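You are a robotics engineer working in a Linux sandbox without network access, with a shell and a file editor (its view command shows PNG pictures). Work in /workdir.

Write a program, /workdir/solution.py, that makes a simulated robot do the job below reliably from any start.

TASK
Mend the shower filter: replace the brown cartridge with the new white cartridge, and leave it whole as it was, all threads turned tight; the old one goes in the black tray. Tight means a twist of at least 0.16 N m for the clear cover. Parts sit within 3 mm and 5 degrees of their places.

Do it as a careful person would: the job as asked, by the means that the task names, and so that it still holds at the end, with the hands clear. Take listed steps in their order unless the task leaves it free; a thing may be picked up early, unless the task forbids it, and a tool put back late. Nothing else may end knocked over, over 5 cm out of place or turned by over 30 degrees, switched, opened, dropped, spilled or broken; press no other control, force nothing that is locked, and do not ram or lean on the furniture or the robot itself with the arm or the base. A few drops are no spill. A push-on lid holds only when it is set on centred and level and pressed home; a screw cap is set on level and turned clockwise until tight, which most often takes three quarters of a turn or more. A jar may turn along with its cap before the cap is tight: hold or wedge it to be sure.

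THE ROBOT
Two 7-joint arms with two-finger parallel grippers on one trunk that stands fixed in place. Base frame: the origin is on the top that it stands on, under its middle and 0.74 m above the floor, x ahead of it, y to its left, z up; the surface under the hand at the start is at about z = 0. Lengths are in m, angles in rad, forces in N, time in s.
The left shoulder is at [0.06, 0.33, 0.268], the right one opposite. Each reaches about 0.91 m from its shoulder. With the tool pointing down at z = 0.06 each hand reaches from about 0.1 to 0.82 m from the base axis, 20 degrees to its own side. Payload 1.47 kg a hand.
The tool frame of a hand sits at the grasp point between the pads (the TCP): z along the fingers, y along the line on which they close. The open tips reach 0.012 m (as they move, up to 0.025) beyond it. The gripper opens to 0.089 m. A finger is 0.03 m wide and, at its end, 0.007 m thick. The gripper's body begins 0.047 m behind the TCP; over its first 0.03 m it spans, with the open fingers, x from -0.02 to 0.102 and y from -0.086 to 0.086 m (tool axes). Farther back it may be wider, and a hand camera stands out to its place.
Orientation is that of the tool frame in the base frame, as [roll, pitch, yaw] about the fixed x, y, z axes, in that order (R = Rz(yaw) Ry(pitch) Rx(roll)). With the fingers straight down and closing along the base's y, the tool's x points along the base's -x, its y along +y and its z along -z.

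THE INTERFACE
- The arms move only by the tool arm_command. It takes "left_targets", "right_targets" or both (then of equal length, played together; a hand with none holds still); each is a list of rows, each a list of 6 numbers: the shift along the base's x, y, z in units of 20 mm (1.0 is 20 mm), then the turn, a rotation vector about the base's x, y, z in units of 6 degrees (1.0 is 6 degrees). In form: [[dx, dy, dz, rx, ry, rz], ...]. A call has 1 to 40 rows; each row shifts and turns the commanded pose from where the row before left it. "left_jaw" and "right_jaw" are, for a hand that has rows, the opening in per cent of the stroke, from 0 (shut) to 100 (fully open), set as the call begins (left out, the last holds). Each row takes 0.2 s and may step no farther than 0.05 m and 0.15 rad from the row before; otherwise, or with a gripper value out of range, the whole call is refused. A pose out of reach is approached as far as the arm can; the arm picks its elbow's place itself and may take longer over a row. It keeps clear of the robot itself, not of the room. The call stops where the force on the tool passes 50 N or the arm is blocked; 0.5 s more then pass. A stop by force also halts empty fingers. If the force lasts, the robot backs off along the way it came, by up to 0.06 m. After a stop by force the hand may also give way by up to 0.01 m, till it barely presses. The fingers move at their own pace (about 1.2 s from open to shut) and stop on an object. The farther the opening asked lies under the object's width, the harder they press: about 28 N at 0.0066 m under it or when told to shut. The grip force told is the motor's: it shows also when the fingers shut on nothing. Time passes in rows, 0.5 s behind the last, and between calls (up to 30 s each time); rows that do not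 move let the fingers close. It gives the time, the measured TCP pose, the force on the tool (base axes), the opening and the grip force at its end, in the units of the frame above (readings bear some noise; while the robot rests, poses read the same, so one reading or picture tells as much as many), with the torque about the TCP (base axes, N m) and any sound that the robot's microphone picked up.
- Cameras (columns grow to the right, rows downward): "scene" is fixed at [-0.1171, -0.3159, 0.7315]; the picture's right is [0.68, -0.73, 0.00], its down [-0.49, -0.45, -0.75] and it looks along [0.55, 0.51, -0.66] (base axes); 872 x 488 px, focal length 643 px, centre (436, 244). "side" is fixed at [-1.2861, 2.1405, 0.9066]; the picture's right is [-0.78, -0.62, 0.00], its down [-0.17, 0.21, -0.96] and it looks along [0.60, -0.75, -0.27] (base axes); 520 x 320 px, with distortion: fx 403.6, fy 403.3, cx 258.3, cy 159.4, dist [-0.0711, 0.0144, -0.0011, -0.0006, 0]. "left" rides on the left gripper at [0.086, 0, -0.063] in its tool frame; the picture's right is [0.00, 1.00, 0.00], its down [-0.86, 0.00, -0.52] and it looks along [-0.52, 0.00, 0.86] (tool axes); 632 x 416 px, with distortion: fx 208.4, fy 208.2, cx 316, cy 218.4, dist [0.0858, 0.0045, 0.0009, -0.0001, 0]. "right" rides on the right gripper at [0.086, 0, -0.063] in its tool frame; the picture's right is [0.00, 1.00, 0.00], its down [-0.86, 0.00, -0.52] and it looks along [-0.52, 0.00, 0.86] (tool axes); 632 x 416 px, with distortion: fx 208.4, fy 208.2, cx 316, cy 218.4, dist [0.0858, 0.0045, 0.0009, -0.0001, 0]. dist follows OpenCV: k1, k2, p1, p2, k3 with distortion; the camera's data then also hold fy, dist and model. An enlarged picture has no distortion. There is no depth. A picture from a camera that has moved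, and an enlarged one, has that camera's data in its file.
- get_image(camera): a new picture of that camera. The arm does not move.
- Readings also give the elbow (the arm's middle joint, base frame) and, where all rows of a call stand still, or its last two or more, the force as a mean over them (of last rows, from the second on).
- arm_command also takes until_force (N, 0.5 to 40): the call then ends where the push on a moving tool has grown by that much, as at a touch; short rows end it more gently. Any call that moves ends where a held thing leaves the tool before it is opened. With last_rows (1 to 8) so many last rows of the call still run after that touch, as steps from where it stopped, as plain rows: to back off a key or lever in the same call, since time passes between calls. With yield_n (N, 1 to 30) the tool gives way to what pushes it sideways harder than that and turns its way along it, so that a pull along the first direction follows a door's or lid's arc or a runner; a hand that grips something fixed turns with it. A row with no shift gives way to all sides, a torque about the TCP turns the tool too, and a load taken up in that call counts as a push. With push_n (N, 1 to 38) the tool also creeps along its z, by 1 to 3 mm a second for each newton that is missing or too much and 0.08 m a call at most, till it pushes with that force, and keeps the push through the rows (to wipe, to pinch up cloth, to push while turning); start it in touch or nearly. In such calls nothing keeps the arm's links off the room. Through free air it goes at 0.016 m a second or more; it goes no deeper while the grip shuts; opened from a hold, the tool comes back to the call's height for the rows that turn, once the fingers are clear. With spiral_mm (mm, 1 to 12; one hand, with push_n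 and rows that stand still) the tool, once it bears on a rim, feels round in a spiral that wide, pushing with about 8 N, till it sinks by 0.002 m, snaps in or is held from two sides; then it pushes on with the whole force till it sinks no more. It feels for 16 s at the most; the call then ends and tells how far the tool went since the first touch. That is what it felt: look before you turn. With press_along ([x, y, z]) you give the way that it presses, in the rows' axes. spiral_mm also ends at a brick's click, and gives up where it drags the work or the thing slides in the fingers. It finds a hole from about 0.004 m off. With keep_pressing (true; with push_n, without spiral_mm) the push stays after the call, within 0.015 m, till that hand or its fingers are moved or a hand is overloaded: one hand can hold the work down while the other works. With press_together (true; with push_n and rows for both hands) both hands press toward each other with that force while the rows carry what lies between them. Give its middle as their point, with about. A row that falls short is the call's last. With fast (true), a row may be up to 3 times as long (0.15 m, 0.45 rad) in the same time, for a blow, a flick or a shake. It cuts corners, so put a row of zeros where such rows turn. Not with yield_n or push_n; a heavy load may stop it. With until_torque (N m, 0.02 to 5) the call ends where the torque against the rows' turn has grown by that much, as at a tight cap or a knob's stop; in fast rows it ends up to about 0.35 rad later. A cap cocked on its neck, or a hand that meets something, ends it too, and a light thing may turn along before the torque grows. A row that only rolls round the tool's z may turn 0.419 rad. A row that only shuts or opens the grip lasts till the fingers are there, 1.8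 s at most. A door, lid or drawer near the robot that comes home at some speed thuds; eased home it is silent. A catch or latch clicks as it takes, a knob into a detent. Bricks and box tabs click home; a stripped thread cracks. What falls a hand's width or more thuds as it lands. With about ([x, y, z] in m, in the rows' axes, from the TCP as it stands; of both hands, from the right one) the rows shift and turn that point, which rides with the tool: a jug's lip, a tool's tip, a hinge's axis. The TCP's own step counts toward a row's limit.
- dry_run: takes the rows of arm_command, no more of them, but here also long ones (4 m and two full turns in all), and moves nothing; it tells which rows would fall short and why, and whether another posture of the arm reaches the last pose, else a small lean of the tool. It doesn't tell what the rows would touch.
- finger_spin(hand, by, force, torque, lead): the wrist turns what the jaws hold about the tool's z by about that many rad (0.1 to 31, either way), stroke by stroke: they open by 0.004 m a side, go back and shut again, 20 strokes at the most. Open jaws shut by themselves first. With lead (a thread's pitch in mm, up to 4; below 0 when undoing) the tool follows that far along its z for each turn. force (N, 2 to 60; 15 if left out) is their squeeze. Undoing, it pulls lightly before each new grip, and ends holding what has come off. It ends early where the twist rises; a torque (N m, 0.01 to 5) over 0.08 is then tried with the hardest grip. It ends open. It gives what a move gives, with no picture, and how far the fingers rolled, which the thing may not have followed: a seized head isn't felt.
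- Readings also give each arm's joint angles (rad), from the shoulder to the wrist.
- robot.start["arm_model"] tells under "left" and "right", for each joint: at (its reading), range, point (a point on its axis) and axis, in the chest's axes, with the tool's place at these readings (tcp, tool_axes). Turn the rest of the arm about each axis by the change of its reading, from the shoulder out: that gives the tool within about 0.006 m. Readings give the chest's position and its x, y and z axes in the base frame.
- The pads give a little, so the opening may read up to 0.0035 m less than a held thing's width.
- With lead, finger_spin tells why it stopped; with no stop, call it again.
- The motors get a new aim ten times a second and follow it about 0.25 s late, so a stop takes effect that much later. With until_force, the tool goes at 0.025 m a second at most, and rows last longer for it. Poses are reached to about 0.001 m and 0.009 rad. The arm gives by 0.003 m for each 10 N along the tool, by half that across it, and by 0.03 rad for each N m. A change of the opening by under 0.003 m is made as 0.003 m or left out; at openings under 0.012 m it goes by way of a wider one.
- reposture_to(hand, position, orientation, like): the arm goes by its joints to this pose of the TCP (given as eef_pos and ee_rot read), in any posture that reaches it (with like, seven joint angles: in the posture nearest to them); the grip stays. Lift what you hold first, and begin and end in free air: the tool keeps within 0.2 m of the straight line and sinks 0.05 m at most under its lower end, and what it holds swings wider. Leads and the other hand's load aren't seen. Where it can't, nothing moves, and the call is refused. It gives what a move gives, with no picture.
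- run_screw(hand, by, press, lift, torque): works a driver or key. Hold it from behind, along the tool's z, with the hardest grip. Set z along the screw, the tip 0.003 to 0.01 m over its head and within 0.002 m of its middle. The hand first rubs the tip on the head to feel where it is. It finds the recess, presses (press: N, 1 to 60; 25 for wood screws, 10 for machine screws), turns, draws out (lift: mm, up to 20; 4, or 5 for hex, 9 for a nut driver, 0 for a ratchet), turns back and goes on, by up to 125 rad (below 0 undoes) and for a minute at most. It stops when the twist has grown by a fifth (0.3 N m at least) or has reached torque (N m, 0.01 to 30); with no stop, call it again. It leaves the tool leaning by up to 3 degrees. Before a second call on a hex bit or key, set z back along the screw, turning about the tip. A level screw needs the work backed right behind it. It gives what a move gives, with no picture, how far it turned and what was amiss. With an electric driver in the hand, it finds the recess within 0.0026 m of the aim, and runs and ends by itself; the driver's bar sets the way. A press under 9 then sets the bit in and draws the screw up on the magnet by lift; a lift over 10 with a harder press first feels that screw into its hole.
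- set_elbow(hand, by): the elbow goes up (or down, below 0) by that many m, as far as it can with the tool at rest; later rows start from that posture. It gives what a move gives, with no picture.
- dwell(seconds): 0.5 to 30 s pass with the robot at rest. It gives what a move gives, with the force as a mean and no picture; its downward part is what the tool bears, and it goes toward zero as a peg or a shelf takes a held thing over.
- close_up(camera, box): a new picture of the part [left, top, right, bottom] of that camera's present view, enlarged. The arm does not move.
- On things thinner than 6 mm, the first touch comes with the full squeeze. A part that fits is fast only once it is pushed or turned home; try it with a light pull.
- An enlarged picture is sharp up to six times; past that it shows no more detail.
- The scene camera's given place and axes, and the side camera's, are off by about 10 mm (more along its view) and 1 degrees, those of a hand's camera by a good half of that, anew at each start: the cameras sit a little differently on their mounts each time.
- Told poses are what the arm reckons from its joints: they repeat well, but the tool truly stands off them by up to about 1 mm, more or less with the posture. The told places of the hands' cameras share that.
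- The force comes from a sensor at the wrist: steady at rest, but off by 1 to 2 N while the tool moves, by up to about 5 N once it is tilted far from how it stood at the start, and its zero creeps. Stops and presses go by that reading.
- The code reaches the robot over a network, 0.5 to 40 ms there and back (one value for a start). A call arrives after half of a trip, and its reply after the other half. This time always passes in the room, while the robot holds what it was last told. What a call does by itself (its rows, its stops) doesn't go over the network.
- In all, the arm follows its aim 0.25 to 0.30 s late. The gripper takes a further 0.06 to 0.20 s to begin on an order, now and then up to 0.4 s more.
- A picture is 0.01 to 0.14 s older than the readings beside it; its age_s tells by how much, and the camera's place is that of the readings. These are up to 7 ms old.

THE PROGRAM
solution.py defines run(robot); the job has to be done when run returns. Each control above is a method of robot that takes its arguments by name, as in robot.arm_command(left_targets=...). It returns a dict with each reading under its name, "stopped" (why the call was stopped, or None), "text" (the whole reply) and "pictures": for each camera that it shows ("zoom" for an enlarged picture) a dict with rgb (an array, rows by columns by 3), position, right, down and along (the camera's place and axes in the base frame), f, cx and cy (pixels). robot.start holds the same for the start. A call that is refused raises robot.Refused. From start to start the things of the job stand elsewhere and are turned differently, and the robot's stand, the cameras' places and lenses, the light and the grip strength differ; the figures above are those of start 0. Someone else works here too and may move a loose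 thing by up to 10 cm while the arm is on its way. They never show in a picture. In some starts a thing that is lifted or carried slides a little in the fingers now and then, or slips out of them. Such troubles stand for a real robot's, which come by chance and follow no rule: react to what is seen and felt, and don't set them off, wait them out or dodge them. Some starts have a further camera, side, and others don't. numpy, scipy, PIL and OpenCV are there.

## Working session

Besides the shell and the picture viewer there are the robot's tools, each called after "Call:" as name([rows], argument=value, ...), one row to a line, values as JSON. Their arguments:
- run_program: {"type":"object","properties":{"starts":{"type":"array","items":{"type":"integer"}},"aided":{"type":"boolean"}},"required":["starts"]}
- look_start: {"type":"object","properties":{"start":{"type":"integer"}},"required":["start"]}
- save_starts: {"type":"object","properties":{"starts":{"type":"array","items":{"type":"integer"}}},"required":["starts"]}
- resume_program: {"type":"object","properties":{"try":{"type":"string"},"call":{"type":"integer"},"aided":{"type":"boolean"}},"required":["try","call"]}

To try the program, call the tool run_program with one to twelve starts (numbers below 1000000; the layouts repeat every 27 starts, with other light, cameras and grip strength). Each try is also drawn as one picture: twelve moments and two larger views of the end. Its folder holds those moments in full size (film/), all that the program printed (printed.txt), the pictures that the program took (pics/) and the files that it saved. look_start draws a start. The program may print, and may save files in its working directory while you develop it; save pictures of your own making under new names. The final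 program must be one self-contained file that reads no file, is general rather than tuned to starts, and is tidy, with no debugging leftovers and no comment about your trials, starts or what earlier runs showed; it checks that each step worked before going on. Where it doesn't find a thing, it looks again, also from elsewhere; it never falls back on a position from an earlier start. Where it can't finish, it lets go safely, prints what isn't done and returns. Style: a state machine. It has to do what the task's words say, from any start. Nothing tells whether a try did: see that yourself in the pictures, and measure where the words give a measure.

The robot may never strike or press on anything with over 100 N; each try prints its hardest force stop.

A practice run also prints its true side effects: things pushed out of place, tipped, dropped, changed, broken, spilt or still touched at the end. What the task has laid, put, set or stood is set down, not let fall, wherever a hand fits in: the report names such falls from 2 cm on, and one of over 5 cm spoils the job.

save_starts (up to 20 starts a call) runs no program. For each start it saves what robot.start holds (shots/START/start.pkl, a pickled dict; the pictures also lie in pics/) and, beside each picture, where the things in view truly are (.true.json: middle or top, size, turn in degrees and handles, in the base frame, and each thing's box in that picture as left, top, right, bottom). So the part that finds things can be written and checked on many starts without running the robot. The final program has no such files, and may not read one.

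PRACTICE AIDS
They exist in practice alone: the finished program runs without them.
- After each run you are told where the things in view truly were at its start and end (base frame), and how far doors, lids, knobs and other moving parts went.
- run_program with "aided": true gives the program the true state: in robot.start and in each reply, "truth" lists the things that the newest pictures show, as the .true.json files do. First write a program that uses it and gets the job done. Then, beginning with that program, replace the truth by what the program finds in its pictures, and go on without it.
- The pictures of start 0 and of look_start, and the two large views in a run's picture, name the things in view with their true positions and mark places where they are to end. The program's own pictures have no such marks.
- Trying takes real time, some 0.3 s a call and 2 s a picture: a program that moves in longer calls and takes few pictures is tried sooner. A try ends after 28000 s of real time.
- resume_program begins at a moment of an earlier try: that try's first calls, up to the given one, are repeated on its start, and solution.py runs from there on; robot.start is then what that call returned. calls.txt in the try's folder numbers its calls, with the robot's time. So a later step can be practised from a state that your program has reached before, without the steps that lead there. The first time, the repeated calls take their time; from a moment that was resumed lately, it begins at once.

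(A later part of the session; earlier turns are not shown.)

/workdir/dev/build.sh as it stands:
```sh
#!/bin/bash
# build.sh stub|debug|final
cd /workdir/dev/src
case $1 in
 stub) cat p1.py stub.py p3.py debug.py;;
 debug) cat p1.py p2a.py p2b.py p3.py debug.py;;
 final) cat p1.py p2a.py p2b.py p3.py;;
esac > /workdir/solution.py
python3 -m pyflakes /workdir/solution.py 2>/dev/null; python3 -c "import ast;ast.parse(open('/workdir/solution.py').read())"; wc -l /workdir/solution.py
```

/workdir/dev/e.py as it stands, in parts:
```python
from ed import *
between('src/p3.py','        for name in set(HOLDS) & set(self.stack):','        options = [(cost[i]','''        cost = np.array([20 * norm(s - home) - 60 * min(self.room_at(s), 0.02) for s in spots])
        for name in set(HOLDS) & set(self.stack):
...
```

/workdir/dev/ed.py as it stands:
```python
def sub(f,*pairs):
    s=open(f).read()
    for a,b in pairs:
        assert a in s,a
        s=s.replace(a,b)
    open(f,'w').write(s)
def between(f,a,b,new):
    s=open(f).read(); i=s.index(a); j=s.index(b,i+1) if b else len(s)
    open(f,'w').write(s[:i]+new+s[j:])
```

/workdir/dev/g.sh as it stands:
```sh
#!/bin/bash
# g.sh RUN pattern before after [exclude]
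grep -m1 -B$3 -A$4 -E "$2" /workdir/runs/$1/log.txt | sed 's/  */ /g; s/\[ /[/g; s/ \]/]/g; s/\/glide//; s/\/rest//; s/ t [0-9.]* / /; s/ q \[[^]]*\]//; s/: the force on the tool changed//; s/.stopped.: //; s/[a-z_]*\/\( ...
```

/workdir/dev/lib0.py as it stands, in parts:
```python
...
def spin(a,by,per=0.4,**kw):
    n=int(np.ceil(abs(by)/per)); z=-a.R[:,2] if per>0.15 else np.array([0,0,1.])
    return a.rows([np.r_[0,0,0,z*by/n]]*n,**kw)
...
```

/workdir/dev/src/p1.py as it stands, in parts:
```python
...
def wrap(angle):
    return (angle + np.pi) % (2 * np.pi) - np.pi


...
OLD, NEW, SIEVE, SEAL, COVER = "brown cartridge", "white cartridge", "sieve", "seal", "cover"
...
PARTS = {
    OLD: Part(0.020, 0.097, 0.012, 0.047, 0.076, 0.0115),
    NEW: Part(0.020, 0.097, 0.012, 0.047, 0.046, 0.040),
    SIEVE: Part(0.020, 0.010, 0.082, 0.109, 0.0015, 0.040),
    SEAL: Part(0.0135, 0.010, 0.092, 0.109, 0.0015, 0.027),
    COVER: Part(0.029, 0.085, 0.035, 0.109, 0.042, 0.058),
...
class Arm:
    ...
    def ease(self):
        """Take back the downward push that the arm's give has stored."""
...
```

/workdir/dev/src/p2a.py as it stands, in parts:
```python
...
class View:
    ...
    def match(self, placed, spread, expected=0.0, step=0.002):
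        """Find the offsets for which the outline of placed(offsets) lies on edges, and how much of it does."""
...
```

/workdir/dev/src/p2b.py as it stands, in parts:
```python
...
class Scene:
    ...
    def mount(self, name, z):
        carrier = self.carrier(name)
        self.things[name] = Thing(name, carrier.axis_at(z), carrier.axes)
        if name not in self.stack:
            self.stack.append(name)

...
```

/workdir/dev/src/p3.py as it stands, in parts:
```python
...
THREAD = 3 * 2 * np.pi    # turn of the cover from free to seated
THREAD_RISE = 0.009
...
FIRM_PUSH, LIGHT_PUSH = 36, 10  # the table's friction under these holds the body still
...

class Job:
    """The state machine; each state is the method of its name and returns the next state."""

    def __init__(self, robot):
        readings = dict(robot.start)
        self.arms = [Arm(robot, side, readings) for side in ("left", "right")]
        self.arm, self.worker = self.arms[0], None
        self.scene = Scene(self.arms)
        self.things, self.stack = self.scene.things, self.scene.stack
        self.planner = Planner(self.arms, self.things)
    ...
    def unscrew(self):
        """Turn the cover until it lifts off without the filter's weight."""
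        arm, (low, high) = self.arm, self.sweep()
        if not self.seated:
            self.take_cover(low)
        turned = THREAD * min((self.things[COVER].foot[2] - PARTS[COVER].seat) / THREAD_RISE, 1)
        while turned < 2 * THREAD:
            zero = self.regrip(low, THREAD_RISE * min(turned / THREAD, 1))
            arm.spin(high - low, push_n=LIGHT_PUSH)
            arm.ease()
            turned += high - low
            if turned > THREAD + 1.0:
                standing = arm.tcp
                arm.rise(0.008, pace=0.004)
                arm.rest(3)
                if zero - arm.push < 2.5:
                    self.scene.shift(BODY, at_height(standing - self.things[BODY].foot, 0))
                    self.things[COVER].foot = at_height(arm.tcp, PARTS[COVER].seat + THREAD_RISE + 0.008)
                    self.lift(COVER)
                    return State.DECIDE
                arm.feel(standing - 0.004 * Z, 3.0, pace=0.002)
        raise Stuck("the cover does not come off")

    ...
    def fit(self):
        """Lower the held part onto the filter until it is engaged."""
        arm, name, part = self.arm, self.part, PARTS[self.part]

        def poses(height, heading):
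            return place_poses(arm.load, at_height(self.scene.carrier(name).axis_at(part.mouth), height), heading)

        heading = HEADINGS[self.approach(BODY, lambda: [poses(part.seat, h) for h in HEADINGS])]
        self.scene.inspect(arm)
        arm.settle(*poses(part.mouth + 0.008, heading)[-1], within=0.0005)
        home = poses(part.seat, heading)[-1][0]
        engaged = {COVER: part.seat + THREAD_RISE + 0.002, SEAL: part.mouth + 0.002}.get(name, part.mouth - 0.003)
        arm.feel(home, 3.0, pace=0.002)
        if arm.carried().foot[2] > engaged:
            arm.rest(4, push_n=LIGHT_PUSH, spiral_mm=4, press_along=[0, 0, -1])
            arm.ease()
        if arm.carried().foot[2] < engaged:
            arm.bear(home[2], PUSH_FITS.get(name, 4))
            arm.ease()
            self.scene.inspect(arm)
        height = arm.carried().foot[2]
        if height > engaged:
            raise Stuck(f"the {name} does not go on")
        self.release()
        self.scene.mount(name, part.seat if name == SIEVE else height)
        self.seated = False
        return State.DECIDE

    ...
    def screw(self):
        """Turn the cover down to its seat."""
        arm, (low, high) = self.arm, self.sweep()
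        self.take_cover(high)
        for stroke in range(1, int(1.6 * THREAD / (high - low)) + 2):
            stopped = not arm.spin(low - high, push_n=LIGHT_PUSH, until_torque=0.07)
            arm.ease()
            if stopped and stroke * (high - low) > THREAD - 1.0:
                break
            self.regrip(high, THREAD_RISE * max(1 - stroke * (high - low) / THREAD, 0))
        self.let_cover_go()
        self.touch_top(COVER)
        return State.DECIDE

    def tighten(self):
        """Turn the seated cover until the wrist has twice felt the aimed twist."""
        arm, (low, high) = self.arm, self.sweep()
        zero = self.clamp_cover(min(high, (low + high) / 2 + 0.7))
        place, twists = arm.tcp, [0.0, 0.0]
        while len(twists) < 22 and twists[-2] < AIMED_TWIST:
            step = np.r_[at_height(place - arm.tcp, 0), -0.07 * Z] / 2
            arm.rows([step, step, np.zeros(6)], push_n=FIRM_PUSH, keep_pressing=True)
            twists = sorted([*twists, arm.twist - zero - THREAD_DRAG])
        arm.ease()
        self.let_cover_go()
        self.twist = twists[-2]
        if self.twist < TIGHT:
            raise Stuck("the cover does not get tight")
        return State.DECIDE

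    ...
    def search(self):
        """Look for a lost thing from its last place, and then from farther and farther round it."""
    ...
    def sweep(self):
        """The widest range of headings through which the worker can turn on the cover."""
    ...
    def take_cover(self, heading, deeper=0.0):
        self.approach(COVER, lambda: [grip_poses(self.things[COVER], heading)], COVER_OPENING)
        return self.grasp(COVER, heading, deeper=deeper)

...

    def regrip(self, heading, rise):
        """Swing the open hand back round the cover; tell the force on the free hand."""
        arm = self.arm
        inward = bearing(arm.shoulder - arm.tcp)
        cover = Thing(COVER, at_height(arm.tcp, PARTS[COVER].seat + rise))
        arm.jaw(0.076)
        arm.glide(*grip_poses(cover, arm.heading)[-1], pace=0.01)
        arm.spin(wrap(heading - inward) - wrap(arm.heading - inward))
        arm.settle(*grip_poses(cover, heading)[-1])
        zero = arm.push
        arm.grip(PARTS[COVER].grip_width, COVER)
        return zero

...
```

```bash
cd /workdir/dev; cat > sc.py <<'E'
import re,sys,glob
for f in sorted(sum((glob.glob('/workdir/runs/%s*/log.txt'%a) for a in sys.argv[1:]),[])):
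    out=[]
    for l in open(f):
        if l.startswith('STATE screw'): out.append('|')
        m=re.match(r'\s+#\d+ screw/spin \w t \S+ \[\s*\S+\s+\S+\s+([-0-9.]+)\s*\] F \[\s*(\S+)\s+(\S+)\s+([-0-9.]+)\s*\] Mz (\S+)(.*)',l)
        if m:
            r=re.search(r"row (\d+)",m[6]); out.append('%.1f%s'%(1000*float(m[1])-100,'(r%s%s)'%(r[1],'' if 'torque' in m[6] else '!') if r else ''))
    print(f.split('/')[-2][1:].replace('start',''),*out)
E
python sc.py 032; ./g.sh 032_start33 "STATE screw" 0 32 "close_up| V | T "
```

```text
32_23 | 4.9 1.9 -3.3 -1.0(r9)
32_28 | 7.3(r2) 2.5 -0.2 -1.5(r11) | 1.0(r2) 4.1(r8) 1.9(r4) 0.1(r3)
32_30 | 5.1 2.4 -0.9 -1.6(r9)
32_32 | 6.4 1.9 0.5 -1.7(r8)
32_33 | 5.2 1.8 1.4(r7) -1.6(r9)
32_36 | 4.4 1.7 -0.7 -1.5(r8)
32_37 | 4.9 3.0 0.0 -2.4(r8)
32_42 | 5.1 4.9(r3) -0.3 -2.8 -2.6(r7)
32_49 | 5.0 2.1 -0.9 -2.4(r9)
32_50 | 6.1 2.4 -0.1 -2.1(r9)
32_51 | 4.6 2.5 -0.2 -3.4(r9)
32_53 | 6.8(r7) 4.3(r3) 1.4(r5) -2.3(r11) | 0.6 2.4(r14) 1.9(r2) -0.4(r3)
STATE screw cover left cpu 48
 #357 take_cover/travel/swing l [0.3162 0.0911 0.1716] F [-0.1 -0.4 0.4] Mz 0.01 w 0.0716 0.0 
 #358 spread/jaw l [0.3162 0.0911 0.1716] F [-0.1 -0.3 0.4] Mz 0.02 w 0.0796 0.0 
 #359 approach/review/look get_image
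 #361 grasp/feel l [0.3162 0.0928 0.1079] F [0. -0.2 1.1] Mz 0.01 w 0.0796 0.0 
 #362 grip/jaw l [0.3162 0.0925 0.1081] F [-0.1 -0.2 0.4] Mz 0.01 w 0.0576 24.6 
 #363 screw/spin l [0.3166 0.0919 0.1052] F [-2.6 1.7 10.] Mz 0.05 w 0.0576 25.2 
 #364 screw/ease l [0.3164 0.0923 0.1053] F [0.4 -1.9 0.6] Mz 0.01 w 0.0572 24.4 
 #365 regrip/jaw l [0.3161 0.0929 0.105] F [-0.3 0.1 0.7] Mz 0.02 w 0.0756 0.0 
 #366 screw/regrip l [0.3164 0.092 0.1049] F [0. -0.1 0.8] Mz 0.02 w 0.0756 0.0 
 #367 regrip/spin l [0.3168 0.0921 0.1054] F [0.2 0. 0.9] Mz 0.01 w 0.0756 0.1 
 #368 grip/jaw l [0.3169 0.092 0.1044] F [0. 0. 0.9] Mz 0.02 w 0.0572 24.5 
 #369 screw/spin l [0.3177 0.0917 0.1018] F [-0.4 1.6 9.] Mz 0.06 w 0.0572 24.5 
 #370 screw/ease l [0.3174 0.0919 0.1019] F [2.1 -0.4 3.] Mz 0.01 w 0.0572 24.3 
 #371 regrip/jaw l [0.3162 0.0924 0.1007] F [-0.3 -0.3 0.5] Mz 0.01 w 0.0756 0.0 
 #372 screw/regrip l [0.3178 0.0919 0.1028] F [0. 0. 0.3] Mz 0.01 w 0.0756 0.2 
 #373 regrip/spin l [0.3178 0.092 0.1025] F [-0.1 -0.2 0.6] Mz 0.01 w 0.0756 0.0 
 #374 grip/jaw l [0.3177 0.0919 0.1026] F [-0.1 -0.4 0.6] Mz 0.02 w 0.058 24.4 
 #375 screw/spin l [0.3186 0.0914 0.1014] F [-1. -0.5 1.4] Mz 0.01 w 0.058 24.6 {'row 7 (: the torque grew by the amount '}
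 #376 regrip/jaw l [0.3186 0.0914 0.1013] F [-0.1 -0.4 0.8] Mz 0.01 w 0.076 0.0 
 #377 screw/regrip l [0.3185 0.0913 0.1005] F [-0.4 -0.1 0.8] Mz 0.01 w 0.076 0.1 
 #378 regrip/spin l [0.3188 0.092 0.0998] F [0. -0.4 1.1] Mz 0.02 w 0.076 0.1 
 #379 grip/jaw l [0.3185 0.092 0.0997] F [0. -0.2 1.3] Mz 0.01 w 0.0576 24.2 
 #380 screw/spin l [0.3198 0.0906 0.0984] F [0. 0.6 1.5] Mz 0.04 w 0.0576 23.9 {'row 9 (: the torque grew by the amount '}
 #381 let_cover_go/jaw l [0.3198 0.0906 0.0984] F [0. -0.1 1.] Mz 0.02 w 0.076 0.0 
 #382 let_cover_go/rise l [0.3198 0.0912 0.1747] F [0.1 -0.1 0.7] Mz 0.01 w 0.076 0.0 
 #383 touch_top/jaw l [0.3199 0.0911 0.1746] F [0.1 -0.1 0.7] Mz 0.01 w 0.0177 0.1 
 #384 touch_top/feel l [0.3196 0.0905 0.147] F [-0.4 0. 1.4] Mz 0.02 w 0.0177 0.1 {'row 12 )'}
 #385 touch_top/feel l [0.3196 0.0906 0.147] F [-0.5 0.3 1.3] Mz 0.03 w 0.0177 0.0 {'row 3 ( '}
 #386 touch_top/rise l [0.3196 0.0906 0.1753] F [-0.3 0.1 0.6] Mz 0.01 w 0.0177 0.0 
```

```bash
cd /workdir/dev; python - <<'E'
from ed import *
sub('src/p3.py',
('''        turned = THREAD * min((self.things[COVER].foot[2] - PARTS[COVER].seat) / THREAD_RISE, 1)
        while turned < 2 * THREAD:
            zero = self.regrip(low, THREAD_RISE * min(turned / THREAD, 1))
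            arm.spin(high - low, push_n=LIGHT_PUSH)
            arm.ease()
            turned += high - low
            if turned > THREAD + 1.0:
''','''        undone = turn_from_seat(self.things[COVER])
        while undone < 2 * THREAD:
            zero = self.regrip(low, undone)
            arm.spin(high - low, push_n=LIGHT_PUSH)
            arm.ease()
            undone += high - low
            if undone > THREAD + 1.0:
'''),
('''        """Turn the cover down to its seat."""
        arm, (low, high) = self.arm, self.sweep()
        self.take_cover(high)
        for stroke in range(1, int(1.6 * THREAD / (high - low)) + 2):
            stopped = not arm.spin(low - high, push_n=LIGHT_PUSH, until_torque=0.07)
            arm.ease()
            if stopped and stroke * (high - low) > THREAD - 1.0:
                break
            self.regrip(high, THREAD_RISE * max(1 - stroke * (high - low) / THREAD, 0))
''','''        """Turn the cover down until the twist rises at the end of its thread."""
        arm, (low, high) = self.arm, self.sweep()
        self.take_cover(high)
        undone = turn_from_seat(self.things[COVER])
        for _ in range(25):
            stopped = not arm.spin(low - high, push_n=LIGHT_PUSH, until_torque=0.07)
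            arm.ease()
            undone -= (high - low) / 2 - wrap(arm.heading - (low + high) / 2)
            if undone < (1.0 if stopped else -THREAD / 2):
                break
            self.regrip(high, undone)
'''),
('''        self.scene.mount(name, part.seat if name == SIEVE else height)
''','''        self.scene.mount(name, {SIEVE: part.seat, COVER: part.seat + THREAD_RISE}.get(name, height))
'''),
('''        self.twist = twists[-2]
        if''','''        self.twist, self.seated = twists[-2], twists[-2] > 0
        if'''),
('''    def regrip(self, heading, rise):
        """Swing the open hand back round the cover; tell the force on the free hand."""
''','''    def regrip(self, heading, undone):
        """Swing the open hand back round the partly undone cover; tell the force on the free hand."""
'''),
('''PARTS[COVER].seat + rise))''','''PARTS[COVER].seat + THREAD_RISE * np.clip(undone / THREAD, 0, 1)))'''),
('''class Job:
''','''def turn_from_seat(cover):
    """How far a cover is undone, going by its height."""
    return THREAD * min((cover.foot[2] - PARTS[COVER].seat) / THREAD_RISE, 1)


class Job:
'''))
E
./build.sh debug; ./g.sh 032_start37 "fingers meet something over the cover" 10 12 "close_up| V sift"
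```

```text
1874 /workdir/solution.py
STATE pick cover right cpu 50
 #415 pick/travel/swing r [0.3881 -0.0256 0.1715] F [0. 0.7 -0.9] Mz 0.0 w 0.0177 0.1 
 #416 spread/jaw r [0.3882 -0.0256 0.1711] F [0.1 0.5 -0.7] Mz 0.0 w 0.0802 0.2 
 T red seal [0.525, 0.033, 0.097] -168.0 0
 #417 approach/review/look get_image
 V sight fit 0.81 cover e[0.1 -0.4 -0.5] tilt 0/0 
 #419 grasp/feel r [0.3883 -0.0248 0.1007] F [-0.7 0.5 1.] Mz 0.01 w 0.0802 0.0 {'row 20 d): the force on the tool change'}
 #420 grasp/feel r [0.3889 -0.0251 0.1003] F [-0.5 1.1 1.3] Mz 0.04 w 0.0802 0.3 {'row 2 ()'}
pick: the fingers meet something over the cover
STATE recover cover right cpu 51
 #421 back_off/rise r [0.3887 -0.0261 0.1746] F [0.2 0.4 -0.9] Mz 0.02 w 0.0802 0.1 
STATE pick cover right cpu 51
 T clear cover [0.453, 0.003, 0.043] 157.0 0
 #422 approach/review/look get_image
 V sight fit 0.79 cover e[0.4 0.2 -0.5] tilt 0/0 
 #424 pick/travel/swing r [0.4534 0.0033 0.1711] F [0. 0.5 -0.6] Mz 0.0 w 0.0802 0.1 
 #425 approach/review/look get_image
```

```bash
cd /workdir/dev; ./build.sh final; cp /workdir/solution.py /workdir/dev/final_v1.txt
```

```text
1792 /workdir/solution.py
```

Call:
run_program(starts=[1080,1082,1084,1087,1088,1091,1092,1093,1094,1096,1097,1098])

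```text
start 1080: the program ran to its end; ended at 655 s after 415 calls; force stops 0; side effects: none; picture: runs/035_start1080/film.png
truly, at the start (base frame, m): shower filter body middle [0.373, 0.172, 0.024], turned -86.0 degrees; white cartridge middle [0.29, 0.33, 0.054], turned -84.0 degrees; steel sieve middle [0.373, 0.172, 0.087], turned -86.0 degrees; red seal middle [0.373, 0.172, 0.097], turned -86.0 degrees; clear cover middle [0.373, 0.172, 0.078], turned -86.0 degrees; brown cartridge middle [0.373, 0.172, 0.061], turned -86.0 degrees; black tray top [0.348, -0.063, 0.005], turned -57.0 degrees; spares tray middle [0.316, 0.377, 0.008], turned -84.0 degrees; shower filter leaflet middle [0.598, 0.224, 0.133], turned -89.0 degrees; black tray middle [0.348, -0.063, 0.011], turned -57.0 degrees
truly, at the end (base frame, m): shower filter body middle [0.378, 0.168, 0.024], turned -52.0 degrees; white cartridge middle [0.379, 0.168, 0.061], turned -139.0 degrees; steel sieve middle [0.378, 0.168, 0.087], turned -110.0 degrees; red seal middle [0.379, 0.167, 0.097], turned 172.0 degrees; clear cover middle [0.378, 0.168, 0.078], turned 25.0 degrees; brown cartridge middle [0.349, -0.063, 0.054], turned 168.0 degrees; black tray top [0.348, -0.063, 0.005], turned -57.0 degrees; spares tray middle [0.316, 0.377, 0.008], turned -84.0 degrees; toy boat middle [0.25, 0.7, 0.018], turned -20.0 degrees
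Done: the cartridge is replaced and the cover tightened with at least 0.24 N m.

start 1082: the program ran to its end; ended at 673 s after 435 calls; force stops 0; side effects: none; picture: runs/035_start1082/film.png
truly, at the start (base frame, m): shower filter body middle [0.346, 0.134, 0.024], turned -95.0 degrees; white cartridge middle [0.241, 0.279, 0.054], turned -90.0 degrees; steel sieve middle [0.346, 0.134, 0.087], turned -95.0 degrees; red seal middle [0.346, 0.134, 0.097], turned -95.0 degrees; clear cover middle [0.346, 0.134, 0.078], turned -95.0 degrees; brown cartridge middle [0.346, 0.134, 0.061], turned -95.0 degrees; black tray top [0.212, -0.059, 0.005], turned -76.0 degrees; shower filter leaflet middle [0.537, 0.023, 0.133], turned -85.0 degrees; spares tray middle [0.271, 0.324, 0.008], turned -90.0 degrees; toy boat middle [0.2, 0.65, 0.018], turned -20.0 degrees; black tray middle [0.212, -0.059, 0.011], turned -76.0 degrees
truly, at the end (base frame, m): shower filter body middle [0.35, 0.124, 0.024], turned -88.0 degrees; white cartridge middle [0.349, 0.123, 0.061], turned 84.0 degrees; steel sieve middle [0.349, 0.123, 0.087], turned -89.0 degrees; red seal middle [0.349, 0.123, 0.097], turned 168.0 degrees; clear cover middle [0.35, 0.124, 0.078], turned -20.0 degrees; brown cartridge middle [0.212, -0.06, 0.054], turned 139.0 degrees; black tray top [0.212, -0.059, 0.005], turned -76.0 degrees; spares tray middle [0.271, 0.324, 0.008], turned -90.0 degrees; toy boat middle [0.2, 0.65, 0.018], turned -20.0 degrees
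pick: the left hand has no proper grip on the seal
Done: the cartridge is replaced and the cover tightened with at least 0.24 N m.

start 1084: the program ran to its end; ended at 653 s after 417 calls; force stops 0; side effects: none; picture: runs/035_start1084/film.png
truly, at the start (base frame, m): shower filter body middle [0.296, 0.112, 0.024], turned -69.0 degrees; white cartridge middle [0.246, 0.266, 0.054], turned -87.0 degrees; steel sieve middle [0.296, 0.112, 0.087], turned -69.0 degrees; red seal middle [0.296, 0.112, 0.097], turned -69.0 degrees; clear cover middle [0.296, 0.112, 0.078], turned -69.0 degrees; brown cartridge middle [0.296, 0.112, 0.061], turned -69.0 degrees; black tray top [0.231, -0.105, 0.005], turned -77.0 degrees; shower filter leaflet middle [0.548, 0.14, 0.133], turned -100.0 degrees; spares tray middle [0.274, 0.312, 0.008], turned -87.0 degrees; black tray middle [0.231, -0.105, 0.011], turned -77.0 degrees
truly, at the end (base frame, m): shower filter body middle [0.304, 0.103, 0.024], turned -71.0 degrees; white cartridge middle [0.304, 0.102, 0.061], turned -144.0 degrees; steel sieve middle [0.305, 0.102, 0.087], turned -102.0 degrees; red seal middle [0.305, 0.102, 0.097], turned -77.0 degrees; clear cover middle [0.304, 0.103, 0.078], turned 4.0 degrees; brown cartridge middle [0.233, -0.101, 0.054], turned -150.0 degrees; black tray top [0.231, -0.105, 0.005], turned -77.0 degrees; spares tray middle [0.274, 0.312, 0.008], turned -87.0 degrees; toy boat middle [0.2, 0.65, 0.018], turned -20.0 degrees
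Done: the cartridge is replaced and the cover tightened with at least 0.27 N m.

start 1087: the program ran to its end; ended at 625 s after 416 calls; force stops 0; side effects: none; picture: runs/035_start1087/film.png
truly, at the start (base frame, m): shower filter body middle [0.297, 0.176, 0.024], turned -47.0 degrees; white cartridge middle [0.284, 0.332, 0.054], turned -94.0 degrees; steel sieve middle [0.297, 0.176, 0.087], turned -47.0 degrees; red seal middle [0.297, 0.176, 0.097], turned -47.0 degrees; clear cover middle [0.297, 0.176, 0.078], turned -47.0 degrees; brown cartridge middle [0.297, 0.176, 0.061], turned -47.0 degrees; black tray top [0.281, -0.075, 0.005], turned -99.0 degrees; spares tray middle [0.317, 0.375, 0.008], turned -94.0 degrees; shower filter leaflet middle [0.598, 0.169, 0.133], turned -83.0 degrees; toy boat middle [0.25, 0.7, 0.018], turned -20.0 degrees; black tray middle [0.281, -0.075, 0.011], turned -99.0 degrees
truly, at the end (base frame, m): shower filter body middle [0.304, 0.169, 0.024], turned -34.0 degrees; white cartridge middle [0.303, 0.17, 0.061], turned -164.0 degrees; steel sieve middle [0.303, 0.169, 0.087], turned -35.0 degrees; red seal middle [0.303, 0.169, 0.097], turned -53.0 degrees; clear cover middle [0.304, 0.169, 0.078], turned 103.0 degrees; brown cartridge middle [0.284, -0.076, 0.054], turned 166.0 degrees; black tray top [0.281, -0.075, 0.005], turned -99.0 degrees; spares tray middle [0.317, 0.375, 0.008], turned -94.0 degrees; toy boat middle [0.25, 0.7, 0.018], turned -20.0 degrees
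Done: the cartridge is replaced and the cover tightened with at least 0.25 N m.

start 1088: the program ran to its end; ended at 659 s after 438 calls; force stops 0; side effects: none; picture: runs/035_start1088/film.png
truly, at the start (base frame, m): shower filter body middle [0.381, 0.186, 0.024], turned -139.0 degrees; white cartridge middle [0.287, 0.337, 0.054], turned -95.0 degrees; steel sieve middle [0.381, 0.186, 0.087], turned -139.0 degrees; red seal middle [0.381, 0.186, 0.097], turned -139.0 degrees; clear cover middle [0.381, 0.186, 0.078], turned -139.0 degrees; brown cartridge middle [0.381, 0.186, 0.061], turned -139.0 degrees; black tray top [0.28, -0.059, 0.005], turned -107.0 degrees; shower filter leaflet middle [0.593, 0.181, 0.133], turned -101.0 degrees; black tray middle [0.28, -0.059, 0.011], turned -107.0 degrees; spares tray middle [0.321, 0.379, 0.008], turned -95.0 degrees; toy boat middle [0.25, 0.7, 0.018], turned -20.0 degrees
truly, at the end (base frame, m): shower filter body middle [0.393, 0.184, 0.024], turned -98.0 degrees; white cartridge middle [0.393, 0.184, 0.061], turned -146.0 degrees; steel sieve middle [0.393, 0.185, 0.087], turned -86.0 degrees; red seal middle [0.394, 0.185, 0.097], turned 158.0 degrees; clear cover middle [0.393, 0.184, 0.078], turned 21.0 degrees; brown cartridge middle [0.281, -0.06, 0.054], turned 133.0 degrees; black tray top [0.28, -0.059, 0.005], turned -107.0 degrees; spares tray middle [0.321, 0.379, 0.008], turned -95.0 degrees; toy boat middle [0.25, 0.7, 0.018], turned -20.0 degrees
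pick: the left hand has no proper grip on the seal
Done: the cartridge is replaced and the cover tightened with at least 0.24 N m.

start 1091: the program ran to its end; ended at 614 s after 415 calls; force stops 0; side effects: none; picture: runs/035_start1091/film.png
truly, at the start (base frame, m): shower filter body middle [0.3, 0.172, 0.024], turned -38.0 degrees; white cartridge middle [0.285, 0.331, 0.054], turned -89.0 degrees; steel sieve middle [0.3, 0.172, 0.087], turned -38.0 degrees; red seal middle [0.3, 0.172, 0.097], turned -38.0 degrees; clear cover middle [0.3, 0.172, 0.078], turned -38.0 degrees; brown cartridge middle [0.3, 0.172, 0.061], turned -38.0 degrees; black tray top [0.33, -0.074, 0.005], turned -108.0 degrees; shower filter leaflet middle [0.582, 0.179, 0.133], turned -85.0 degrees; black tray middle [0.33, -0.074, 0.011], turned -108.0 degrees; spares tray middle [0.314, 0.376, 0.008], turned -89.0 degrees; toy boat middle [0.25, 0.7, 0.018], turned -20.0 degrees
truly, at the end (base frame, m): shower filter body middle [0.309, 0.169, 0.024], turned -5.0 degrees; white cartridge middle [0.31, 0.169, 0.061], turned -134.0 degrees; steel sieve middle [0.31, 0.169, 0.087], turned -55.0 degrees; red seal middle [0.309, 0.169, 0.097], turned -21.0 degrees; clear cover middle [0.309, 0.169, 0.078], turned 129.0 degrees; brown cartridge middle [0.333, -0.076, 0.054], turned -180.0 degrees; black tray top [0.33, -0.074, 0.005], turned -108.0 degrees; spares tray middle [0.314, 0.376, 0.008], turned -89.0 degrees; toy boat middle [0.25, 0.7, 0.018], turned -20.0 degrees
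Done: the cartridge is replaced and the cover tightened with at least 0.24 N m.

start 1092: the program ran to its end; ended at 659 s after 437 calls; force stops 0; side effects: none; picture: runs/035_start1092/film.png
truly, at the start (base frame, m): shower filter body middle [0.413, 0.141, 0.024], turned -94.0 degrees; white cartridge middle [0.29, 0.309, 0.054], turned -89.0 degrees; steel sieve middle [0.413, 0.141, 0.087], turned -94.0 degrees; red seal middle [0.413, 0.141, 0.097], turned -94.0 degrees; clear cover middle [0.413, 0.141, 0.078], turned -94.0 degrees; brown cartridge middle [0.413, 0.141, 0.061], turned -94.0 degrees; black tray top [0.346, -0.064, 0.005], turned -63.0 degrees; shower filter leaflet middle [0.583, 0.085, 0.133], turned -86.0 degrees; spares tray middle [0.319, 0.355, 0.008], turned -89.0 degrees; black tray middle [0.346, -0.064, 0.011], turned -63.0 degrees
truly, at the end (base frame, m): shower filter body middle [0.419, 0.137, 0.024], turned -67.0 degrees; white cartridge middle [0.419, 0.137, 0.061], turned -143.0 degrees; steel sieve middle [0.419, 0.137, 0.087], turned -55.0 degrees; red seal middle [0.42, 0.137, 0.097], turned 92.0 degrees; clear cover middle [0.419, 0.137, 0.078], turned 176.0 degrees; brown cartridge middle [0.346, -0.065, 0.054], turned -142.0 degrees; black tray top [0.346, -0.064, 0.005], turned -63.0 degrees; spares tray middle [0.319, 0.355, 0.008], turned -89.0 degrees; toy boat middle [0.25, 0.7, 0.018], turned -20.0 degrees
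pick: the left hand has no proper grip on the seal
Done: the cartridge is replaced and the cover tightened with at least 0.23 N m.

start 1093: the program ran to its end; ended at 669 s after 444 calls; force stops 0; side effects: none; picture: runs/035_start1093/film.png
truly, at the start (base frame, m): shower filter body middle [0.396, 0.09, 0.024], turned -64.0 degrees; white cartridge middle [0.3, 0.225, 0.054], turned -90.0 degrees; steel sieve middle [0.396, 0.09, 0.087], turned -64.0 degrees; red seal middle [0.396, 0.09, 0.097], turned -64.0 degrees; clear cover middle [0.396, 0.09, 0.078], turned -64.0 degrees; brown cartridge middle [0.396, 0.09, 0.061], turned -64.0 degrees; black tray top [0.309, -0.078, 0.005], turned -109.0 degrees; spares tray middle [0.33, 0.27, 0.008], turned -90.0 degrees; shower filter leaflet middle [0.589, 0.076, 0.133], turned -90.0 degrees; black tray middle [0.309, -0.078, 0.011], turned -109.0 degrees
truly, at the end (base frame, m): shower filter body middle [0.402, 0.085, 0.024], turned -124.0 degrees; white cartridge middle [0.401, 0.084, 0.061], turned 173.0 degrees; steel sieve middle [0.401, 0.084, 0.087], turned -138.0 degrees; red seal middle [0.401, 0.084, 0.097], turned 128.0 degrees; clear cover middle [0.402, 0.085, 0.078], turned 61.0 degrees; brown cartridge middle [0.312, -0.079, 0.054], turned -102.0 degrees; black tray top [0.309, -0.078, 0.005], turned -109.0 degrees; toy boat middle [0.25, 0.6, 0.018], turned -20.0 degrees; spares tray middle [0.33, 0.27, 0.008], turned -90.0 degrees
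Done: the cartridge is replaced and the cover tightened with at least 0.18 N m.

start 1094: the program ran to its end; ended at 682 s after 464 calls; force stops 0; side effects: none; picture: runs/035_start1094/film.png
truly, at the start (base frame, m): shower filter body middle [0.255, 0.062, 0.024], turned -133.0 degrees; white cartridge middle [0.297, 0.216, 0.054], turned -82.0 degrees; steel sieve middle [0.255, 0.062, 0.087], turned -133.0 degrees; clear cover middle [0.255, 0.062, 0.078], turned -133.0 degrees; brown cartridge middle [0.255, 0.062, 0.061], turned -133.0 degrees; black tray top [0.259, -0.103, 0.005], turned -84.0 degrees; black tray middle [0.259, -0.103, 0.011], turned -84.0 degrees; spares tray middle [0.32, 0.265, 0.008], turned -82.0 degrees; shower filter leaflet middle [0.586, 0.109, 0.133], turned -83.0 degrees
truly, at the end (base frame, m): shower filter body middle [0.254, 0.051, 0.024], turned -140.0 degrees; white cartridge middle [0.254, 0.05, 0.061], turned -143.0 degrees; steel sieve middle [0.254, 0.05, 0.087], turned -143.0 degrees; red seal middle [0.254, 0.05, 0.097], turned 20.0 degrees; clear cover middle [0.254, 0.051, 0.078], turned 22.0 degrees; brown cartridge middle [0.259, -0.106, 0.054], turned 31.0 degrees; black tray top [0.259, -0.103, 0.005], turned -84.0 degrees; toy boat middle [0.25, 0.6, 0.018], turned -20.0 degrees; spares tray middle [0.32, 0.265, 0.008], turned -82.0 degrees
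pull: the brown cartridge slipped from the fingers
Done: the cartridge is replaced and the cover tightened with at least 0.25 N m.

start 1096: the program ran to its end; ended at 796 s after 535 calls; force stops 0; side effects: none; picture: runs/035_start1096/film.png
truly, at the start (base frame, m): shower filter body middle [0.202, 0.121, 0.024], turned -53.0 degrees; white cartridge middle [0.28, 0.287, 0.054], turned -98.0 degrees; steel sieve middle [0.202, 0.121, 0.087], turned -53.0 degrees; red seal middle [0.202, 0.121, 0.097], turned -53.0 degrees; clear cover middle [0.202, 0.121, 0.078], turned -53.0 degrees; brown cartridge middle [0.202, 0.121, 0.061], turned -53.0 degrees; black tray top [0.332, -0.076, 0.005], turned -79.0 degrees; shower filter leaflet middle [0.591, 0.237, 0.133], turned -95.0 degrees; black tray middle [0.332, -0.076, 0.011], turned -79.0 degrees; spares tray middle [0.316, 0.327, 0.008], turned -98.0 degrees
truly, at the end (base frame, m): shower filter body middle [0.198, 0.107, 0.024], turned -150.0 degrees; white cartridge middle [0.197, 0.108, 0.061], turned 35.0 degrees; steel sieve middle [0.197, 0.108, 0.087], turned 148.0 degrees; red seal middle [0.197, 0.108, 0.097], turned 2.0 degrees; clear cover middle [0.198, 0.107, 0.078], turned -167.0 degrees; brown cartridge middle [0.331, -0.077, 0.054], turned 177.0 degrees; black tray top [0.332, -0.076, 0.005], turned -79.0 degrees; spares tray middle [0.316, 0.327, 0.008], turned -98.0 degrees; toy boat middle [0.25, 0.7, 0.018], turned -20.0 degrees
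pick: the white cartridge slipped from the fingers
pick: the left hand has no proper grip on the sieve
tighten: the cover does not get tight
tighten: the cover does not get tight
Done: the cartridge is replaced and the cover tightened with at least 0.27 N m.

start 1097: the program ran to its end; ended at 722 s after 467 calls; force stops 0; side effects: none; picture: runs/035_start1097/film.png
truly, at the start (base frame, m): shower filter body middle [0.392, 0.151, 0.024], turned -93.0 degrees; white cartridge middle [0.288, 0.283, 0.054], turned -92.0 degrees; steel sieve middle [0.392, 0.151, 0.087], turned -93.0 degrees; red seal middle [0.392, 0.151, 0.097], turned -93.0 degrees; clear cover middle [0.392, 0.151, 0.078], turned -93.0 degrees; brown cartridge middle [0.392, 0.151, 0.061], turned -93.0 degrees; black tray top [0.303, -0.057, 0.005], turned -78.0 degrees; shower filter leaflet middle [0.584, 0.151, 0.133], turned -80.0 degrees; spares tray middle [0.319, 0.327, 0.008], turned -92.0 degrees; black tray middle [0.303, -0.057, 0.011], turned -78.0 degrees
truly, at the end (base frame, m): shower filter body middle [0.397, 0.151, 0.024], turned -125.0 degrees; white cartridge middle [0.397, 0.151, 0.061], turned -143.0 degrees; steel sieve middle [0.397, 0.151, 0.087], turned 102.0 degrees; red seal middle [0.396, 0.151, 0.097], turned 117.0 degrees; clear cover middle [0.397, 0.151, 0.078], turned -34.0 degrees; brown cartridge middle [0.302, -0.054, 0.054], turned 144.0 degrees; black tray top [0.303, -0.057, 0.005], turned -78.0 degrees; spares tray middle [0.319, 0.327, 0.008], turned -92.0 degrees; toy boat middle [0.25, 0.7, 0.018], turned -20.0 degrees
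fit: the white cartridge slipped from the fingers
Done: the cartridge is replaced and the cover tightened with at least 0.21 N m.

start 1098: the program ran to its end; ended at 697 s after 462 calls; force stops 0; side effects: none; picture: runs/035_start1098/film.png
truly, at the start (base frame, m): shower filter body middle [0.288, 0.112, 0.024], turned -66.0 degrees; white cartridge middle [0.302, 0.333, 0.054], turned -91.0 degrees; steel sieve middle [0.288, 0.112, 0.087], turned -66.0 degrees; red seal middle [0.288, 0.112, 0.097], turned -66.0 degrees; clear cover middle [0.288, 0.112, 0.078], turned -66.0 degrees; brown cartridge middle [0.288, 0.112, 0.061], turned -66.0 degrees; black tray top [0.331, -0.066, 0.005], turned -72.0 degrees; spares tray middle [0.332, 0.378, 0.008], turned -91.0 degrees; shower filter leaflet middle [0.576, 0.057, 0.133], turned -91.0 degrees; black tray middle [0.331, -0.066, 0.011], turned -72.0 degrees; toy boat middle [0.25, 0.7, 0.018], turned -20.0 degrees
truly, at the end (base frame, m): shower filter body middle [0.295, 0.105, 0.024], turned -108.0 degrees; white cartridge middle [0.295, 0.104, 0.061], turned 137.0 degrees; steel sieve middle [0.295, 0.104, 0.087], turned -128.0 degrees; red seal middle [0.294, 0.104, 0.097], turned 87.0 degrees; clear cover middle [0.295, 0.105, 0.078], turned -5.0 degrees; brown cartridge middle [0.326, -0.069, 0.054], turned -135.0 degrees; black tray top [0.331, -0.066, 0.005], turned -72.0 degrees; spares tray middle [0.332, 0.378, 0.008], turned -91.0 degrees; toy boat middle [0.25, 0.7, 0.018], turned -20.0 degrees
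calibrate: the views of the filter disagree
pull: the helper meets something on its way
Done: the cartridge is replaced and the cover tightened with at least 0.23 N m.
```

View /workdir/runs/035_start1098/film.png

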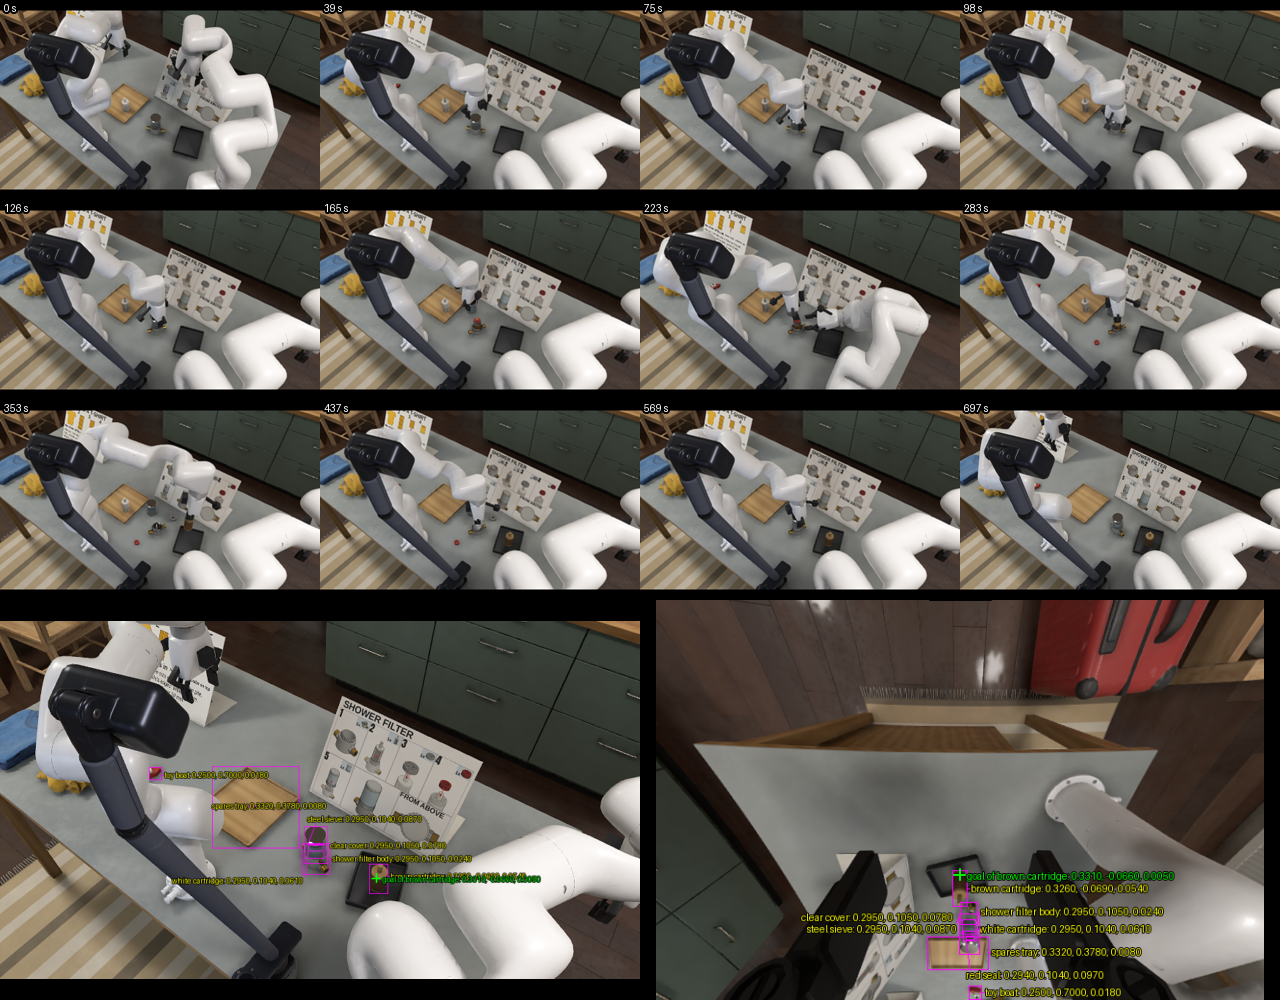

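```bash
cd /workdir/dev; ./build.sh debug
```

```text
1874 /workdir/solution.py
```

Call:
run_program(starts=[1098,1096,1093], aided=true)

```text
start 1098: the program ran to its end; ended at 672 s after 454 calls; force stops 0; side effects: none; picture: runs/036_start1098/film.png
truly, at the start (base frame, m): shower filter body middle [0.288, 0.112, 0.024], turned -66.0 degrees; white cartridge middle [0.302, 0.333, 0.054], turned -91.0 degrees; steel sieve middle [0.288, 0.112, 0.087], turned -66.0 degrees; red seal middle [0.288, 0.112, 0.097], turned -66.0 degrees; clear cover middle [0.288, 0.112, 0.078], turned -66.0 degrees; brown cartridge middle [0.288, 0.112, 0.061], turned -66.0 degrees; black tray top [0.331, -0.066, 0.005], turned -72.0 degrees; spares tray middle [0.332, 0.378, 0.008], turned -91.0 degrees; shower filter leaflet middle [0.576, 0.057, 0.133], turned -91.0 degrees; black tray middle [0.331, -0.066, 0.011], turned -72.0 degrees; toy boat middle [0.25, 0.7, 0.018], turned -20.0 degrees
truly, at the end (base frame, m): shower filter body middle [0.295, 0.098, 0.024], turned -84.0 degrees; white cartridge middle [0.295, 0.099, 0.061], turned 171.0 degrees; steel sieve middle [0.295, 0.099, 0.087], turned -124.0 degrees; red seal middle [0.296, 0.098, 0.097], turned -173.0 degrees; clear cover middle [0.295, 0.098, 0.078], turned 30.0 degrees; brown cartridge middle [0.331, -0.067, 0.054], turned -141.0 degrees; black tray top [0.331, -0.066, 0.005], turned -72.0 degrees; spares tray middle [0.332, 0.378, 0.008], turned -91.0 degrees; toy boat middle [0.25, 0.7, 0.018], turned -20.0 degrees
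calibrate: the views of the filter disagree
Done: the cartridge is replaced and the cover tightened with at least 0.23 N m.
SUMMARY calls 454 pictures 96 setbacks {('CALIBRATE', 'cover'): 1} cpu 58

start 1096: the program ran to its end; ended at 655 s after 417 calls; force stops 0; side effects: none; picture: runs/036_start1096/film.png
truly, at the start (base frame, m): shower filter body middle [0.202, 0.121, 0.024], turned -53.0 degrees; white cartridge middle [0.28, 0.287, 0.054], turned -98.0 degrees; steel sieve middle [0.202, 0.121, 0.087], turned -53.0 degrees; red seal middle [0.202, 0.121, 0.097], turned -53.0 degrees; clear cover middle [0.202, 0.121, 0.078], turned -53.0 degrees; brown cartridge middle [0.202, 0.121, 0.061], turned -53.0 degrees; black tray top [0.332, -0.076, 0.005], turned -79.0 degrees; shower filter leaflet middle [0.591, 0.237, 0.133], turned -95.0 degrees; black tray middle [0.332, -0.076, 0.011], turned -79.0 degrees; spares tray middle [0.316, 0.327, 0.008], turned -98.0 degrees
truly, at the end (base frame, m): shower filter body middle [0.199, 0.115, 0.024], turned -5.0 degrees; white cartridge middle [0.199, 0.115, 0.061], turned -176.0 degrees; steel sieve middle [0.198, 0.115, 0.087], turned -74.0 degrees; red seal middle [0.198, 0.115, 0.097], turned 135.0 degrees; clear cover middle [0.199, 0.115, 0.078], turned 46.0 degrees; brown cartridge middle [0.332, -0.079, 0.054], turned 173.0 degrees; black tray top [0.332, -0.076, 0.005], turned -79.0 degrees; spares tray middle [0.316, 0.327, 0.008], turned -98.0 degrees; toy boat middle [0.25, 0.7, 0.018], turned -20.0 degrees
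Done: the cartridge is replaced and the cover tightened with at least 0.22 N m.
SUMMARY calls 417 pictures 81 setbacks {} cpu 48

start 1093: the program ran to its end; ended at 639 s after 434 calls; force stops 0; side effects: none; picture: runs/036_start1093/film.png
truly, at the start (base frame, m): shower filter body middle [0.396, 0.09, 0.024], turned -64.0 degrees; white cartridge middle [0.3, 0.225, 0.054], turned -90.0 degrees; steel sieve middle [0.396, 0.09, 0.087], turned -64.0 degrees; red seal middle [0.396, 0.09, 0.097], turned -64.0 degrees; clear cover middle [0.396, 0.09, 0.078], turned -64.0 degrees; brown cartridge middle [0.396, 0.09, 0.061], turned -64.0 degrees; black tray top [0.309, -0.078, 0.005], turned -109.0 degrees; spares tray middle [0.33, 0.27, 0.008], turned -90.0 degrees; shower filter leaflet middle [0.589, 0.076, 0.133], turned -90.0 degrees; black tray middle [0.309, -0.078, 0.011], turned -109.0 degrees
truly, at the end (base frame, m): shower filter body middle [0.405, 0.09, 0.024], turned -59.0 degrees; white cartridge middle [0.405, 0.089, 0.061], turned -129.0 degrees; steel sieve middle [0.404, 0.089, 0.087], turned -65.0 degrees; red seal middle [0.405, 0.088, 0.097], turned -108.0 degrees; clear cover middle [0.405, 0.09, 0.078], turned -27.0 degrees; brown cartridge middle [0.309, -0.081, 0.054], turned -94.0 degrees; black tray top [0.309, -0.078, 0.005], turned -109.0 degrees; toy boat middle [0.25, 0.6, 0.018], turned -20.0 degrees; spares tray middle [0.33, 0.27, 0.008], turned -90.0 degrees
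Done: the cartridge is replaced and the cover tightened with at least 0.22 N m.
SUMMARY calls 434 pictures 77 setbacks {} cpu 53
```

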